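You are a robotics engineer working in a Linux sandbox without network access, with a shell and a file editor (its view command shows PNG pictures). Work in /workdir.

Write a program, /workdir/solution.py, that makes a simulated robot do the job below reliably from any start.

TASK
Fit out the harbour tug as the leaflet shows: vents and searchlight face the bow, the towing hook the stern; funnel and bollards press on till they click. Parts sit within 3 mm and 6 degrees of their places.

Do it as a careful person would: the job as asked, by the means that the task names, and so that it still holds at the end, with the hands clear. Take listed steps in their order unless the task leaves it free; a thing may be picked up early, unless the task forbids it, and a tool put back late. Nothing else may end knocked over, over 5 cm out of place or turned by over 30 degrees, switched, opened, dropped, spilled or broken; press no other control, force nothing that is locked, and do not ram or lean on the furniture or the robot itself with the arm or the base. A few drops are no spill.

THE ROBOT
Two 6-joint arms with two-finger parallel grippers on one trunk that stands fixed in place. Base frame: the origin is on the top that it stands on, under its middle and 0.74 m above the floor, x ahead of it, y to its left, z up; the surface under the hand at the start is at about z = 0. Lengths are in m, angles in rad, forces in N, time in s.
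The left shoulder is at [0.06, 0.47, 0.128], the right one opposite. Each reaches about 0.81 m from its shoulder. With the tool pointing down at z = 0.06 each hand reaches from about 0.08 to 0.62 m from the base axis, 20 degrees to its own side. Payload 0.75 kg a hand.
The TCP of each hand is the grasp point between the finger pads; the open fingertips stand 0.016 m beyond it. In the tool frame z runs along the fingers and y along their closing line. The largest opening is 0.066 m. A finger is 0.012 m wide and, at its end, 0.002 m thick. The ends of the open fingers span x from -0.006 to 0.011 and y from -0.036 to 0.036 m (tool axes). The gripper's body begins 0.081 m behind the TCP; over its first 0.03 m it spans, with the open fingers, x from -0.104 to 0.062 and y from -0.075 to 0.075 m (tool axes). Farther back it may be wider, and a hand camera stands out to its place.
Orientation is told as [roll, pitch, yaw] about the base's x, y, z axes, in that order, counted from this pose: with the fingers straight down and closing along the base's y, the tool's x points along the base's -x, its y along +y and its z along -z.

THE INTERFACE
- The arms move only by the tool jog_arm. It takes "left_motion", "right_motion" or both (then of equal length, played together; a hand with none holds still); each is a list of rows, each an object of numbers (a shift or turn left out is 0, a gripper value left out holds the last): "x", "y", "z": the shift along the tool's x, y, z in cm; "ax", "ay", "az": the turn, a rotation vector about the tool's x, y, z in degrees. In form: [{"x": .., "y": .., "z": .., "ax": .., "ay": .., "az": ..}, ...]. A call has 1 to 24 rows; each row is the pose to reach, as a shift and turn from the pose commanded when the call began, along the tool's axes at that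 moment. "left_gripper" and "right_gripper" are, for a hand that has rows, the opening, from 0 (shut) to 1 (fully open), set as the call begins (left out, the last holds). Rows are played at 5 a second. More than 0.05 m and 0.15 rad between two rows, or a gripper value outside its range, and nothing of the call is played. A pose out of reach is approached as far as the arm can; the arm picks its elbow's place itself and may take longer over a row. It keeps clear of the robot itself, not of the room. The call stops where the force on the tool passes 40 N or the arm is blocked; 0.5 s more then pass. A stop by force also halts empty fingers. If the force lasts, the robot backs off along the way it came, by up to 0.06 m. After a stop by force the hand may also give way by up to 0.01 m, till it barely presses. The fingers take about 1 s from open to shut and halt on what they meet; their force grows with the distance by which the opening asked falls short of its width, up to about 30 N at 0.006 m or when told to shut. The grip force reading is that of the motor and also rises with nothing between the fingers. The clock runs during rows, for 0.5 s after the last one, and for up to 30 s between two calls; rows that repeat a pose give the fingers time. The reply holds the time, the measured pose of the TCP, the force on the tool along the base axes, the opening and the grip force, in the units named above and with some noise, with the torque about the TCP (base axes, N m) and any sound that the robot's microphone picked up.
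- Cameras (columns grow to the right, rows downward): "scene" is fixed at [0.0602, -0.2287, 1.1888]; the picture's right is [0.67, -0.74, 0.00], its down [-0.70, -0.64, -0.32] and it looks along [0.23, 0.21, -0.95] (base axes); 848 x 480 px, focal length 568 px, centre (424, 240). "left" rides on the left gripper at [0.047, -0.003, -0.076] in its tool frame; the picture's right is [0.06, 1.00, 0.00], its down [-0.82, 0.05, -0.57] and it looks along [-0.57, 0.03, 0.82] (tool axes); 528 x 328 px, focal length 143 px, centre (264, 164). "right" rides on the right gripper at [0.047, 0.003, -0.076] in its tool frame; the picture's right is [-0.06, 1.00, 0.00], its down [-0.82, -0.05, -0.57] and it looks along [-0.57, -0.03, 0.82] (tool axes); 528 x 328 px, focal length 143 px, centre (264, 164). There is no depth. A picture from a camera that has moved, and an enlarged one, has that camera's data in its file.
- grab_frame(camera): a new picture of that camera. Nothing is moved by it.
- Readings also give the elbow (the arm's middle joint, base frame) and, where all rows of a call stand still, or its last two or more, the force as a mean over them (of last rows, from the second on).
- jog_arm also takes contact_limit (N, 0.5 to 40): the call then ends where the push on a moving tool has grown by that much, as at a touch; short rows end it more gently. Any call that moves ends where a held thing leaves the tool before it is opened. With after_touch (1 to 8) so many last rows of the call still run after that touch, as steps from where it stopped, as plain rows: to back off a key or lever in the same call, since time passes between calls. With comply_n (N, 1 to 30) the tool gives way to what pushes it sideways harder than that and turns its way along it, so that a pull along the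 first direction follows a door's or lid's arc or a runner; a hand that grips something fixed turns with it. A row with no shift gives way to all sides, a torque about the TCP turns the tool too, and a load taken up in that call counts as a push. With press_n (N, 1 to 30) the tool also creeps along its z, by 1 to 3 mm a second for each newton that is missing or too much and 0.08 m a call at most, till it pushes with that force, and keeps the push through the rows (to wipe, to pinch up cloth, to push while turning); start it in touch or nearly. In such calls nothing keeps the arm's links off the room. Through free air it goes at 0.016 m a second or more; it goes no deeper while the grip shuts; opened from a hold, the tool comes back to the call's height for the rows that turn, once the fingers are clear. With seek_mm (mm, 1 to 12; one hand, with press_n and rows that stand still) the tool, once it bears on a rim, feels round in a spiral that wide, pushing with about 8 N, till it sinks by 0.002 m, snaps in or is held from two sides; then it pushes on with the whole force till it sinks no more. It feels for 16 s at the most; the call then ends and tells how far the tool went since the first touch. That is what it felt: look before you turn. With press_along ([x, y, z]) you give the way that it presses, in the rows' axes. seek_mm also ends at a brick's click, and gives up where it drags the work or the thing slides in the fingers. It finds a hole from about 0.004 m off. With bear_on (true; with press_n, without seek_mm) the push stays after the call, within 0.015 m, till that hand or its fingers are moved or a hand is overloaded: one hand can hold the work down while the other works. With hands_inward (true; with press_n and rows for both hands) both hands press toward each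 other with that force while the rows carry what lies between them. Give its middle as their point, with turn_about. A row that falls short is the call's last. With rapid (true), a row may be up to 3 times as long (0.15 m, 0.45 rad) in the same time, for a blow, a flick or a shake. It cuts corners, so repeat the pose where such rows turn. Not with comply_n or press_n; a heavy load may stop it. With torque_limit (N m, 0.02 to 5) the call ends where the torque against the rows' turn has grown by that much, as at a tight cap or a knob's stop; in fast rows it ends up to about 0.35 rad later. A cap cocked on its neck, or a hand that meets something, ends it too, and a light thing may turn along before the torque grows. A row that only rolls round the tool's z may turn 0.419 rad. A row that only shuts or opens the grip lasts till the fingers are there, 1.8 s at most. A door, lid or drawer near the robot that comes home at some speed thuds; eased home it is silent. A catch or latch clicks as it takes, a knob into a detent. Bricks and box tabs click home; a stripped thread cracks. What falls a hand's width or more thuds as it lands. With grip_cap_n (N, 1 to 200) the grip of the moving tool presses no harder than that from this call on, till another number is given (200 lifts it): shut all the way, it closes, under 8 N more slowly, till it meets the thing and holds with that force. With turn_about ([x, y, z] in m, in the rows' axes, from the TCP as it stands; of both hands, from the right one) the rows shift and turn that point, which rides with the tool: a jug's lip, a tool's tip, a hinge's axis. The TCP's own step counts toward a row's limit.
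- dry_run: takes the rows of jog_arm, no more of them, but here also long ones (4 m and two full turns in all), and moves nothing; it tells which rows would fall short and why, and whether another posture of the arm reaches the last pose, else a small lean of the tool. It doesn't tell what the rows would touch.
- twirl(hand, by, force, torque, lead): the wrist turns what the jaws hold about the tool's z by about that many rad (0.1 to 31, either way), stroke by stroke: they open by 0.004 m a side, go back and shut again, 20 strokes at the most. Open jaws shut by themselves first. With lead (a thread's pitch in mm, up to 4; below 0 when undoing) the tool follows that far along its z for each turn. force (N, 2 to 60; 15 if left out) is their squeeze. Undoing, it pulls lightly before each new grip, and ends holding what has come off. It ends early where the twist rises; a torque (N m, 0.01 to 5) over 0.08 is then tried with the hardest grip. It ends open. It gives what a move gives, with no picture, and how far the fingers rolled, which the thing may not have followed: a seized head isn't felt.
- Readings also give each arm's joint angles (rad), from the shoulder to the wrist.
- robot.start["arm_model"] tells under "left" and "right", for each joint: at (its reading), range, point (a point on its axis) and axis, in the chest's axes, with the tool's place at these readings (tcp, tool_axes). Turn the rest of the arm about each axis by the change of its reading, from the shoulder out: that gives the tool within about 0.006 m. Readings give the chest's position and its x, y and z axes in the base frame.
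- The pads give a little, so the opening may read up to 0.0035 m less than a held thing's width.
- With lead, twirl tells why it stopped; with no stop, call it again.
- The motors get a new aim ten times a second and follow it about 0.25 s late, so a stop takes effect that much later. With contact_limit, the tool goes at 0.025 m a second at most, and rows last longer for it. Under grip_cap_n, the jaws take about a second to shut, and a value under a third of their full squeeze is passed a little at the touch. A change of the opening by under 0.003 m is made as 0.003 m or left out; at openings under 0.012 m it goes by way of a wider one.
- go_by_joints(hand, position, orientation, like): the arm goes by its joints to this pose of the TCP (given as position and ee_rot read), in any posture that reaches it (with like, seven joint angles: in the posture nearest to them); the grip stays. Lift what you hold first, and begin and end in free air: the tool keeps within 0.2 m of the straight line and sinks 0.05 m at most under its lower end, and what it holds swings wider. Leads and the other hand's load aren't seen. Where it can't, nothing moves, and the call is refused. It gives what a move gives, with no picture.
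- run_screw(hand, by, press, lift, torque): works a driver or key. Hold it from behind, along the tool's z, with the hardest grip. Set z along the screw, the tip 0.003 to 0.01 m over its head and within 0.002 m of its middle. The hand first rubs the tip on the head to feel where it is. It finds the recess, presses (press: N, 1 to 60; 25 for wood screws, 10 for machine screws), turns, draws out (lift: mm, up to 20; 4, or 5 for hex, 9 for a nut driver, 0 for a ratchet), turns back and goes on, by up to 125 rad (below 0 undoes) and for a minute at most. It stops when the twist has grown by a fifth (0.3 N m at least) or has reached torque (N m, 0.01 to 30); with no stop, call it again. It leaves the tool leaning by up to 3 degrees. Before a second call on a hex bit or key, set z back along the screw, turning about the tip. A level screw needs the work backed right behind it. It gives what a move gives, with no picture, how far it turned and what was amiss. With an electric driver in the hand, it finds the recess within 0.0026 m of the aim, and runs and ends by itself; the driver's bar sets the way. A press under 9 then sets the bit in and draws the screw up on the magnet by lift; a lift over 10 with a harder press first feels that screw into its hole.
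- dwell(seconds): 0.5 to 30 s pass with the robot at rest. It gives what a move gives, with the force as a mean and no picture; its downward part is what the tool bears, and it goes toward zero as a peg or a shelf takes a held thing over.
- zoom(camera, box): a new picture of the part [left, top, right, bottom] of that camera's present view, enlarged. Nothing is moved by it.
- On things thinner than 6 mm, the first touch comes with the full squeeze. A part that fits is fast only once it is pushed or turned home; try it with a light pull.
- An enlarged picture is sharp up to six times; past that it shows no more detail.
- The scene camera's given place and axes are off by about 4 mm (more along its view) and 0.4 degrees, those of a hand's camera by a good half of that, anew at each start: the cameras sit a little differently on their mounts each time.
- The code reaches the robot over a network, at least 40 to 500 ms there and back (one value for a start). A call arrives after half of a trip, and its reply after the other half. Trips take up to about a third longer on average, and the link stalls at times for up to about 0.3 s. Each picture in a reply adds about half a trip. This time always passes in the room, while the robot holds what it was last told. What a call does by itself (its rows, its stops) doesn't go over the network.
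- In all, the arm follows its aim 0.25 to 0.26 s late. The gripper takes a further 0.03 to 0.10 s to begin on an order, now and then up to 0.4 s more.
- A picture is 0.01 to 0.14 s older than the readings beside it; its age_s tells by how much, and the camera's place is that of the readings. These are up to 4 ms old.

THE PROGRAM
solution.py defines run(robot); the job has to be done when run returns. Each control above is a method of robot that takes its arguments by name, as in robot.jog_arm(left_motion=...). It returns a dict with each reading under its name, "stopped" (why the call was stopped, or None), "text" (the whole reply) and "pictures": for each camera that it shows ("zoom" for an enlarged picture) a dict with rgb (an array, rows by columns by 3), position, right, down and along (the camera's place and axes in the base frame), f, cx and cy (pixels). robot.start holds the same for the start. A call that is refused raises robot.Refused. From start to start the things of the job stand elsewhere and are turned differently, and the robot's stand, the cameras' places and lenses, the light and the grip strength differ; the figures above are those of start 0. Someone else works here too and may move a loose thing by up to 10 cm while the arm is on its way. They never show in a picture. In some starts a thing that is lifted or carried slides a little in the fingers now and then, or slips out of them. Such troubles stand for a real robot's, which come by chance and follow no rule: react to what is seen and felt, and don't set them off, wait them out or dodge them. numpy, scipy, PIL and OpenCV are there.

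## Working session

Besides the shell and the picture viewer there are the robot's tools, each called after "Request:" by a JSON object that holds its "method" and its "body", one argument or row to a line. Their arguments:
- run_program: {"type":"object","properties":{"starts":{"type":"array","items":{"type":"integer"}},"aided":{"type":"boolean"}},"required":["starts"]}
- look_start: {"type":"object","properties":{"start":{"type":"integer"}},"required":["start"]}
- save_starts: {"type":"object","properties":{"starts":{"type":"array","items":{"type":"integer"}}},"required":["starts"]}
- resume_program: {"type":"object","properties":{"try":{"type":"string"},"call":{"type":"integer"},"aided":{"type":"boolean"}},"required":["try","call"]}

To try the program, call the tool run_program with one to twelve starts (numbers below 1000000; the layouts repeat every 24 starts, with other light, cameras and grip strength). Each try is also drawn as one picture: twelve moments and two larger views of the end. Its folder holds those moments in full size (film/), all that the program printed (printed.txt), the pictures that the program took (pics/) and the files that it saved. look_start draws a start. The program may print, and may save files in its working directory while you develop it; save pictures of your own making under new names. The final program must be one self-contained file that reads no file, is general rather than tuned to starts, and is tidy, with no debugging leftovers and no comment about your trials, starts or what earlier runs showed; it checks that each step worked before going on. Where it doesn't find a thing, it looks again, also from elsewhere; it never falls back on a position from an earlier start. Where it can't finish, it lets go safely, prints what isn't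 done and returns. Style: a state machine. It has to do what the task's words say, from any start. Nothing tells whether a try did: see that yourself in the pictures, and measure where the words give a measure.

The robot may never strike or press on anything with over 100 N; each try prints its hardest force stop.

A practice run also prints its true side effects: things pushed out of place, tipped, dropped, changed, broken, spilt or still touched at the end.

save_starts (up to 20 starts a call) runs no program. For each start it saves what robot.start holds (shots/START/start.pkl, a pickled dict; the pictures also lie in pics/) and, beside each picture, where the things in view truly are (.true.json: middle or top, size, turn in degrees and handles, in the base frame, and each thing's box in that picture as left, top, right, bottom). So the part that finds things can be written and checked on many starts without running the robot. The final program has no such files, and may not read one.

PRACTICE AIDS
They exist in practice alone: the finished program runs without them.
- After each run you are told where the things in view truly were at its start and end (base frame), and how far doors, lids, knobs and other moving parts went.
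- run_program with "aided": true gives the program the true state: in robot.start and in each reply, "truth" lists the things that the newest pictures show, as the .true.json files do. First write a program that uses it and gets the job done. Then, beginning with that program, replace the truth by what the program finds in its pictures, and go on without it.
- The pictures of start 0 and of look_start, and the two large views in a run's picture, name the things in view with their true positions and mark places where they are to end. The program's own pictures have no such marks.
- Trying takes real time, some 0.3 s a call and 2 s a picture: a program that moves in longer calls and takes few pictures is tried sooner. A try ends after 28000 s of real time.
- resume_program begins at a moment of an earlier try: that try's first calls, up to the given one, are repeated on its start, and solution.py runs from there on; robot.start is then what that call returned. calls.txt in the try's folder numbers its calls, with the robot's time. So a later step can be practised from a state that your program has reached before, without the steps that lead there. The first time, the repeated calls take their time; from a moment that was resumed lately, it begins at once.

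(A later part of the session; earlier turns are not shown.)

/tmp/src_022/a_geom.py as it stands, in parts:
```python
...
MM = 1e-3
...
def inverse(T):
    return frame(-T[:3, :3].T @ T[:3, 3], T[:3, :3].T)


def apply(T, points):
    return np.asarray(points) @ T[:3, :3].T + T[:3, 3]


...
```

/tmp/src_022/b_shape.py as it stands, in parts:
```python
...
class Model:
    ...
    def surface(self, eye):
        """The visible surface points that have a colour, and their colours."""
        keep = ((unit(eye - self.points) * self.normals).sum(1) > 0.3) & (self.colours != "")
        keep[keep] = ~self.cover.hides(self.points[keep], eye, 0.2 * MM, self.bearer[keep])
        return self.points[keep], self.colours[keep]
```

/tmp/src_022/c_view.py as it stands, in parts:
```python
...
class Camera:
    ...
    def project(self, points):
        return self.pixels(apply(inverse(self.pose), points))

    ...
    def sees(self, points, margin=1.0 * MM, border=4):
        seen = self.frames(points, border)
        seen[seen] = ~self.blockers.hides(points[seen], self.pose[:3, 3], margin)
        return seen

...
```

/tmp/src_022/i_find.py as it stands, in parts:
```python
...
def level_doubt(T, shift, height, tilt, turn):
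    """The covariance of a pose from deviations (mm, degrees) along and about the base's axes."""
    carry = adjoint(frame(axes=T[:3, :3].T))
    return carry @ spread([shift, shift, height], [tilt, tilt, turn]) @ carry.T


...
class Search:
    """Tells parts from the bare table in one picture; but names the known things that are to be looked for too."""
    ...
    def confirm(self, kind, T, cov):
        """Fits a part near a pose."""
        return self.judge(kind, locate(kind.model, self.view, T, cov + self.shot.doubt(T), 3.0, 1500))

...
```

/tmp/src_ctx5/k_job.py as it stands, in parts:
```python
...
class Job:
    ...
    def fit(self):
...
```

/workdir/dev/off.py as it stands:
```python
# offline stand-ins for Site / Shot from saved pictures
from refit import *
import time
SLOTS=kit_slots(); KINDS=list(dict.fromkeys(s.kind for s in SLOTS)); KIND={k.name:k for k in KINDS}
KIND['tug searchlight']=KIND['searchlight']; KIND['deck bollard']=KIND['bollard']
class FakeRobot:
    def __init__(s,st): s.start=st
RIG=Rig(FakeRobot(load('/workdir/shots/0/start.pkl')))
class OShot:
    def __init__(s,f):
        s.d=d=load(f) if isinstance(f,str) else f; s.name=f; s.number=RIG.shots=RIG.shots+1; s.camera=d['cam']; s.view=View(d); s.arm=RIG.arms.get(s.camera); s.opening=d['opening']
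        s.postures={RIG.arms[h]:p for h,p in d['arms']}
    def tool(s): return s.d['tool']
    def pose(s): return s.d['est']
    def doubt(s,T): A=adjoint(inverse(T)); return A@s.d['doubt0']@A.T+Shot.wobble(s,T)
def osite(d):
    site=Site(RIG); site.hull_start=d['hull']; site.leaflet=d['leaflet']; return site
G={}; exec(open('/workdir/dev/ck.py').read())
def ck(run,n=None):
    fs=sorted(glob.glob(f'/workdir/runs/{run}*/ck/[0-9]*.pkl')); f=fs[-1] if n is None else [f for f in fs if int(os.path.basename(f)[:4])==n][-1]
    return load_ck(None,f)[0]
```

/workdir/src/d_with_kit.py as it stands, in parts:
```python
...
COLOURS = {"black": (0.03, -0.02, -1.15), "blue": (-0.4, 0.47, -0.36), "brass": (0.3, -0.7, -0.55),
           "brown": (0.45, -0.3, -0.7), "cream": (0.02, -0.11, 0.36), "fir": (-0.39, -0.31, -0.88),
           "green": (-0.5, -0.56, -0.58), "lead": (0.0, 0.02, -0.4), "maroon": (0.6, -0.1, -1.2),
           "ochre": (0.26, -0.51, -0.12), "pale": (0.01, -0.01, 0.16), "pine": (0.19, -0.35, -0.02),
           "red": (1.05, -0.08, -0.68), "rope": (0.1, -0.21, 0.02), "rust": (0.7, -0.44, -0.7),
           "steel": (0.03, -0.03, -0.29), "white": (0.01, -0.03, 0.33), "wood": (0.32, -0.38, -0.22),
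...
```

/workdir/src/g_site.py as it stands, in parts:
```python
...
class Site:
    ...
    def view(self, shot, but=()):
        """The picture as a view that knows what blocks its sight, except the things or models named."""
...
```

```bash
cd /workdir && cat > dev/n1.py <<'EOF'
from off import *
for run,n in (('022_start4',268),('022_start0',179),('022_start4',158),('022_start4',231),('022_start0',125)):
    f=glob.glob(f'runs/{run}/d/{n:03d}_*.pkl')[0]; sh=OShot(f); d=sh.d; site=osite(d); site.greys=dict(ck(run).site.greys)
    me=[t for t in d['things'] if t[5]][0]; K=KIND[me[0]]; T=me[1] if me[4] is None else d['tool']@me[4]
    S=Search(site,sh); fit=S.confirm(K,T,level_doubt(T,2,2,2,3))
    pts,col=K.model.surface(apply(inverse(fit.pose),S.view.pose[:3,3])); at=np.int32(S.view.project(apply(fit.pose,pts))+.5)
    print(run,n,me[0],f'{fit.support:.2f} {fit.tinted:.2f}',site.greys[sh.camera].round())
    for c in set(col): print('   ',c,(col==c).sum(),COLOURS[c],np.percentile(S.tint[:,at[col==c,1],at[col==c,0]],[20,50,80],axis=1).T.round(2).tolist())
EOF
python3 dev/n1.py
```

```text
022_start4 268 funnel 0.85 0.19 [141. 131. 122.]
    black 115 (0.03, -0.02, -1.15) [[0.04, 0.06, 0.09], [-0.11, -0.09, -0.02], [-1.86, -1.72, -1.65]]
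022_start0 179 bollard 0.88 0.06 [58. 49. 44.]
    black 74 (0.03, -0.02, -1.15) [[-0.02, 0.01, 0.14], [-0.21, -0.03, 0.01], [-0.4, -0.3, -0.05]]
022_start4 158 bollard 0.69 0.22 [70. 60. 52.]
    black 75 (0.03, -0.02, -1.15) [[-0.02, 0.02, 0.09], [-0.06, -0.0, 0.03], [-0.65, -0.54, -0.44]]
022_start4 231 cowl vent 0.80 0.17 [125. 117. 108.]
    white 146 (0.01, -0.03, 0.33) [[0.05, 0.07, 0.09], [-0.15, -0.1, -0.07], [-0.51, -0.18, 0.07]]
022_start0 125 ballast weight 0.79 0.35 [111. 105. 100.]
    lead 180 (0.0, 0.02, -0.4) [[0.03, 0.05, 0.06], [-0.04, -0.02, -0.01], [-0.96, -0.87, -0.74]]
```

```bash
cd /workdir && cat > dev/n2.py <<'EOF'
from off import *
for run in ('022_start4','022_start0','022_start3'):
    for f in sorted(glob.glob(f'runs/{run}/d/*.pkl'))[:14]:
        sh=OShot(f); d=sh.d
        if d['hull'] is None: continue
        site=osite(d); S=Search(site,sh)
        P=apply(d['hull'],np.array([[x,y,78.5] for x in range(-180,180,6) for y in range(-45,46,6) if abs(x)>100 and abs(y)<30 or abs(y)>33 and abs(x)<100])*MM); P=P[S.view.sees(P,0)]
        if len(P)<30: continue
        at=np.int32(S.view.project(P)+.5); print(run,f[-20:],sh.camera,len(P),S.free.mean().round(2),site.greys[sh.camera].round(),np.median(S.view.image[at[:,1],at[:,0]],0).round(),np.median(S.tint[:,at[:,1],at[:,0]],1).round(2))
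EOF
python3 dev/n2.py | cut -c1-150
```

```text
022_start4 /d/002_find_hull.pkl scene 347 0.45 [134. 128. 121.] [187. 148.  94.] [ 0.18 -0.37  0.07]
022_start4 /d/004_find_hull.pkl left 198 0.61 [143. 134. 125.] [203. 159. 103.] [ 0.17 -0.34  0.1 ]
022_start4 /d/005_find_hull.pkl left 249 0.34 [140. 131. 121.] [201. 156.  99.] [ 0.18 -0.35  0.11]
022_start4 /d/006_find_hull.pkl left 305 0.38 [152. 143. 135.] [213. 168. 110.] [ 0.17 -0.33  0.1 ]
022_start4 /d/007_find_hull.pkl left 181 0.39 [149. 141. 133.] [201. 158. 103.] [ 0.18 -0.35  0.05]
022_start4 /d/009_find_hull.pkl right 200 0.6 [130. 120. 112.] [173. 132.  83.] [ 0.18 -0.35  0.03]
022_start4 /d/010_find_hull.pkl right 220 0.34 [135. 124. 116.] [184. 139.  87.] [ 0.19 -0.37  0.05]
022_start4 /d/011_find_hull.pkl right 318 0.37 [138. 128. 119.] [190. 144.  90.] [ 0.18 -0.37  0.05]
022_start4 /d/012_find_hull.pkl right 167 0.39 [139. 130. 121.] [174. 132.  84.] [ 0.18 -0.35 -0.04]
022_start4 rt4/d/013_survey.pkl scene 353 0.21 [142. 137. 131.] [185. 146.  93.] [ 0.19 -0.37 -0.  ]
022_start0 /d/002_find_hull.pkl scene 391 0.72 [135. 127. 123.] [191. 149.  97.] [ 0.19 -0.36  0.09]
022_start0 /d/003_find_hull.pkl left 41 0.3 [117. 110. 104.] [187. 150.  99.] [ 0.15 -0.33  0.23]
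022_start0 /d/004_find_hull.pkl left 208 0.61 [119. 113. 110.] [171. 137.  93.] [ 0.16 -0.33  0.12]
022_start0 /d/005_find_hull.pkl left 239 0.37 [105.  98.  93.] [171. 135.  90.] [ 0.15 -0.33  0.24]
022_start0 /d/006_find_hull.pkl left 311 0.39 [120. 115. 112.] [163. 130.  86.] [ 0.17 -0.35  0.06]
022_start0 /d/007_find_hull.pkl left 173 0.41 [131. 126. 123.] [181. 146.  98.] [ 0.17 -0.34  0.08]
022_start0 /d/009_find_hull.pkl right 186 0.62 [147. 136. 127.] [169. 126.  76.] [ 0.21 -0.39 -0.13]
022_start0 /d/010_find_hull.pkl right 234 0.31 [136. 126. 117.] [165. 123.  75.] [ 0.2  -0.4  -0.08]
022_start0 /d/011_find_hull.pkl right 310 0.39 [142. 131. 123.] [194. 148.  94.] [ 0.18 -0.36  0.05]
022_start0 /d/012_find_hull.pkl right 175 0.39 [152. 142. 133.] [193. 147.  93.] [ 0.19 -0.36 -0.02]
022_start0 rt0/d/013_survey.pkl scene 391 0.34 [142. 135. 130.] [187. 145.  94.] [ 0.19 -0.36  0.01]
022_start3 /d/002_find_hull.pkl scene 383 0.7 [128. 123. 119.] [185. 145.  94.] [ 0.19 -0.37  0.1 ]
022_start3 /d/003_find_hull.pkl left 34 0.31 [130. 124. 117.] [189. 148.  97.] [ 0.17 -0.32  0.11]
022_start3 /d/004_find_hull.pkl left 208 0.62 [140. 134. 128.] [211. 167. 110.] [ 0.18 -0.35  0.15]
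022_start3 /d/005_find_hull.pkl left 230 0.35 [115. 109. 103.] [185. 146.  94.] [ 0.18 -0.35  0.21]
022_start3 /d/006_find_hull.pkl left 313 0.38 [133. 127. 122.] [198. 157. 103.] [ 0.18 -0.34  0.14]
022_start3 /d/007_find_hull.pkl left 175 0.41 [122. 118. 113.] [173. 137.  89.] [ 0.19 -0.35  0.08]
022_start3 /d/009_find_hull.pkl right 184 0.58 [120. 120. 119.] [158. 128.  82.] [ 0.2  -0.39 -0.01]
022_start3 /d/010_find_hull.pkl right 240 0.31 [116. 117. 115.] [142. 113.  71.] [ 0.21 -0.41 -0.09]
022_start3 /d/011_find_hull.pkl right 315 0.38 [113. 113. 112.] [163. 133.  87.] [ 0.19 -0.37  0.09]
022_start3 /d/012_find_hull.pkl right 174 0.38 [125. 126. 125.] [161. 132.  87.] [ 0.2  -0.37 -0.01]
022_start3 rt3/d/013_survey.pkl scene 390 0.28 [130. 126. 122.] [180. 141.  90.] [ 0.2  -0.38  0.04]
```

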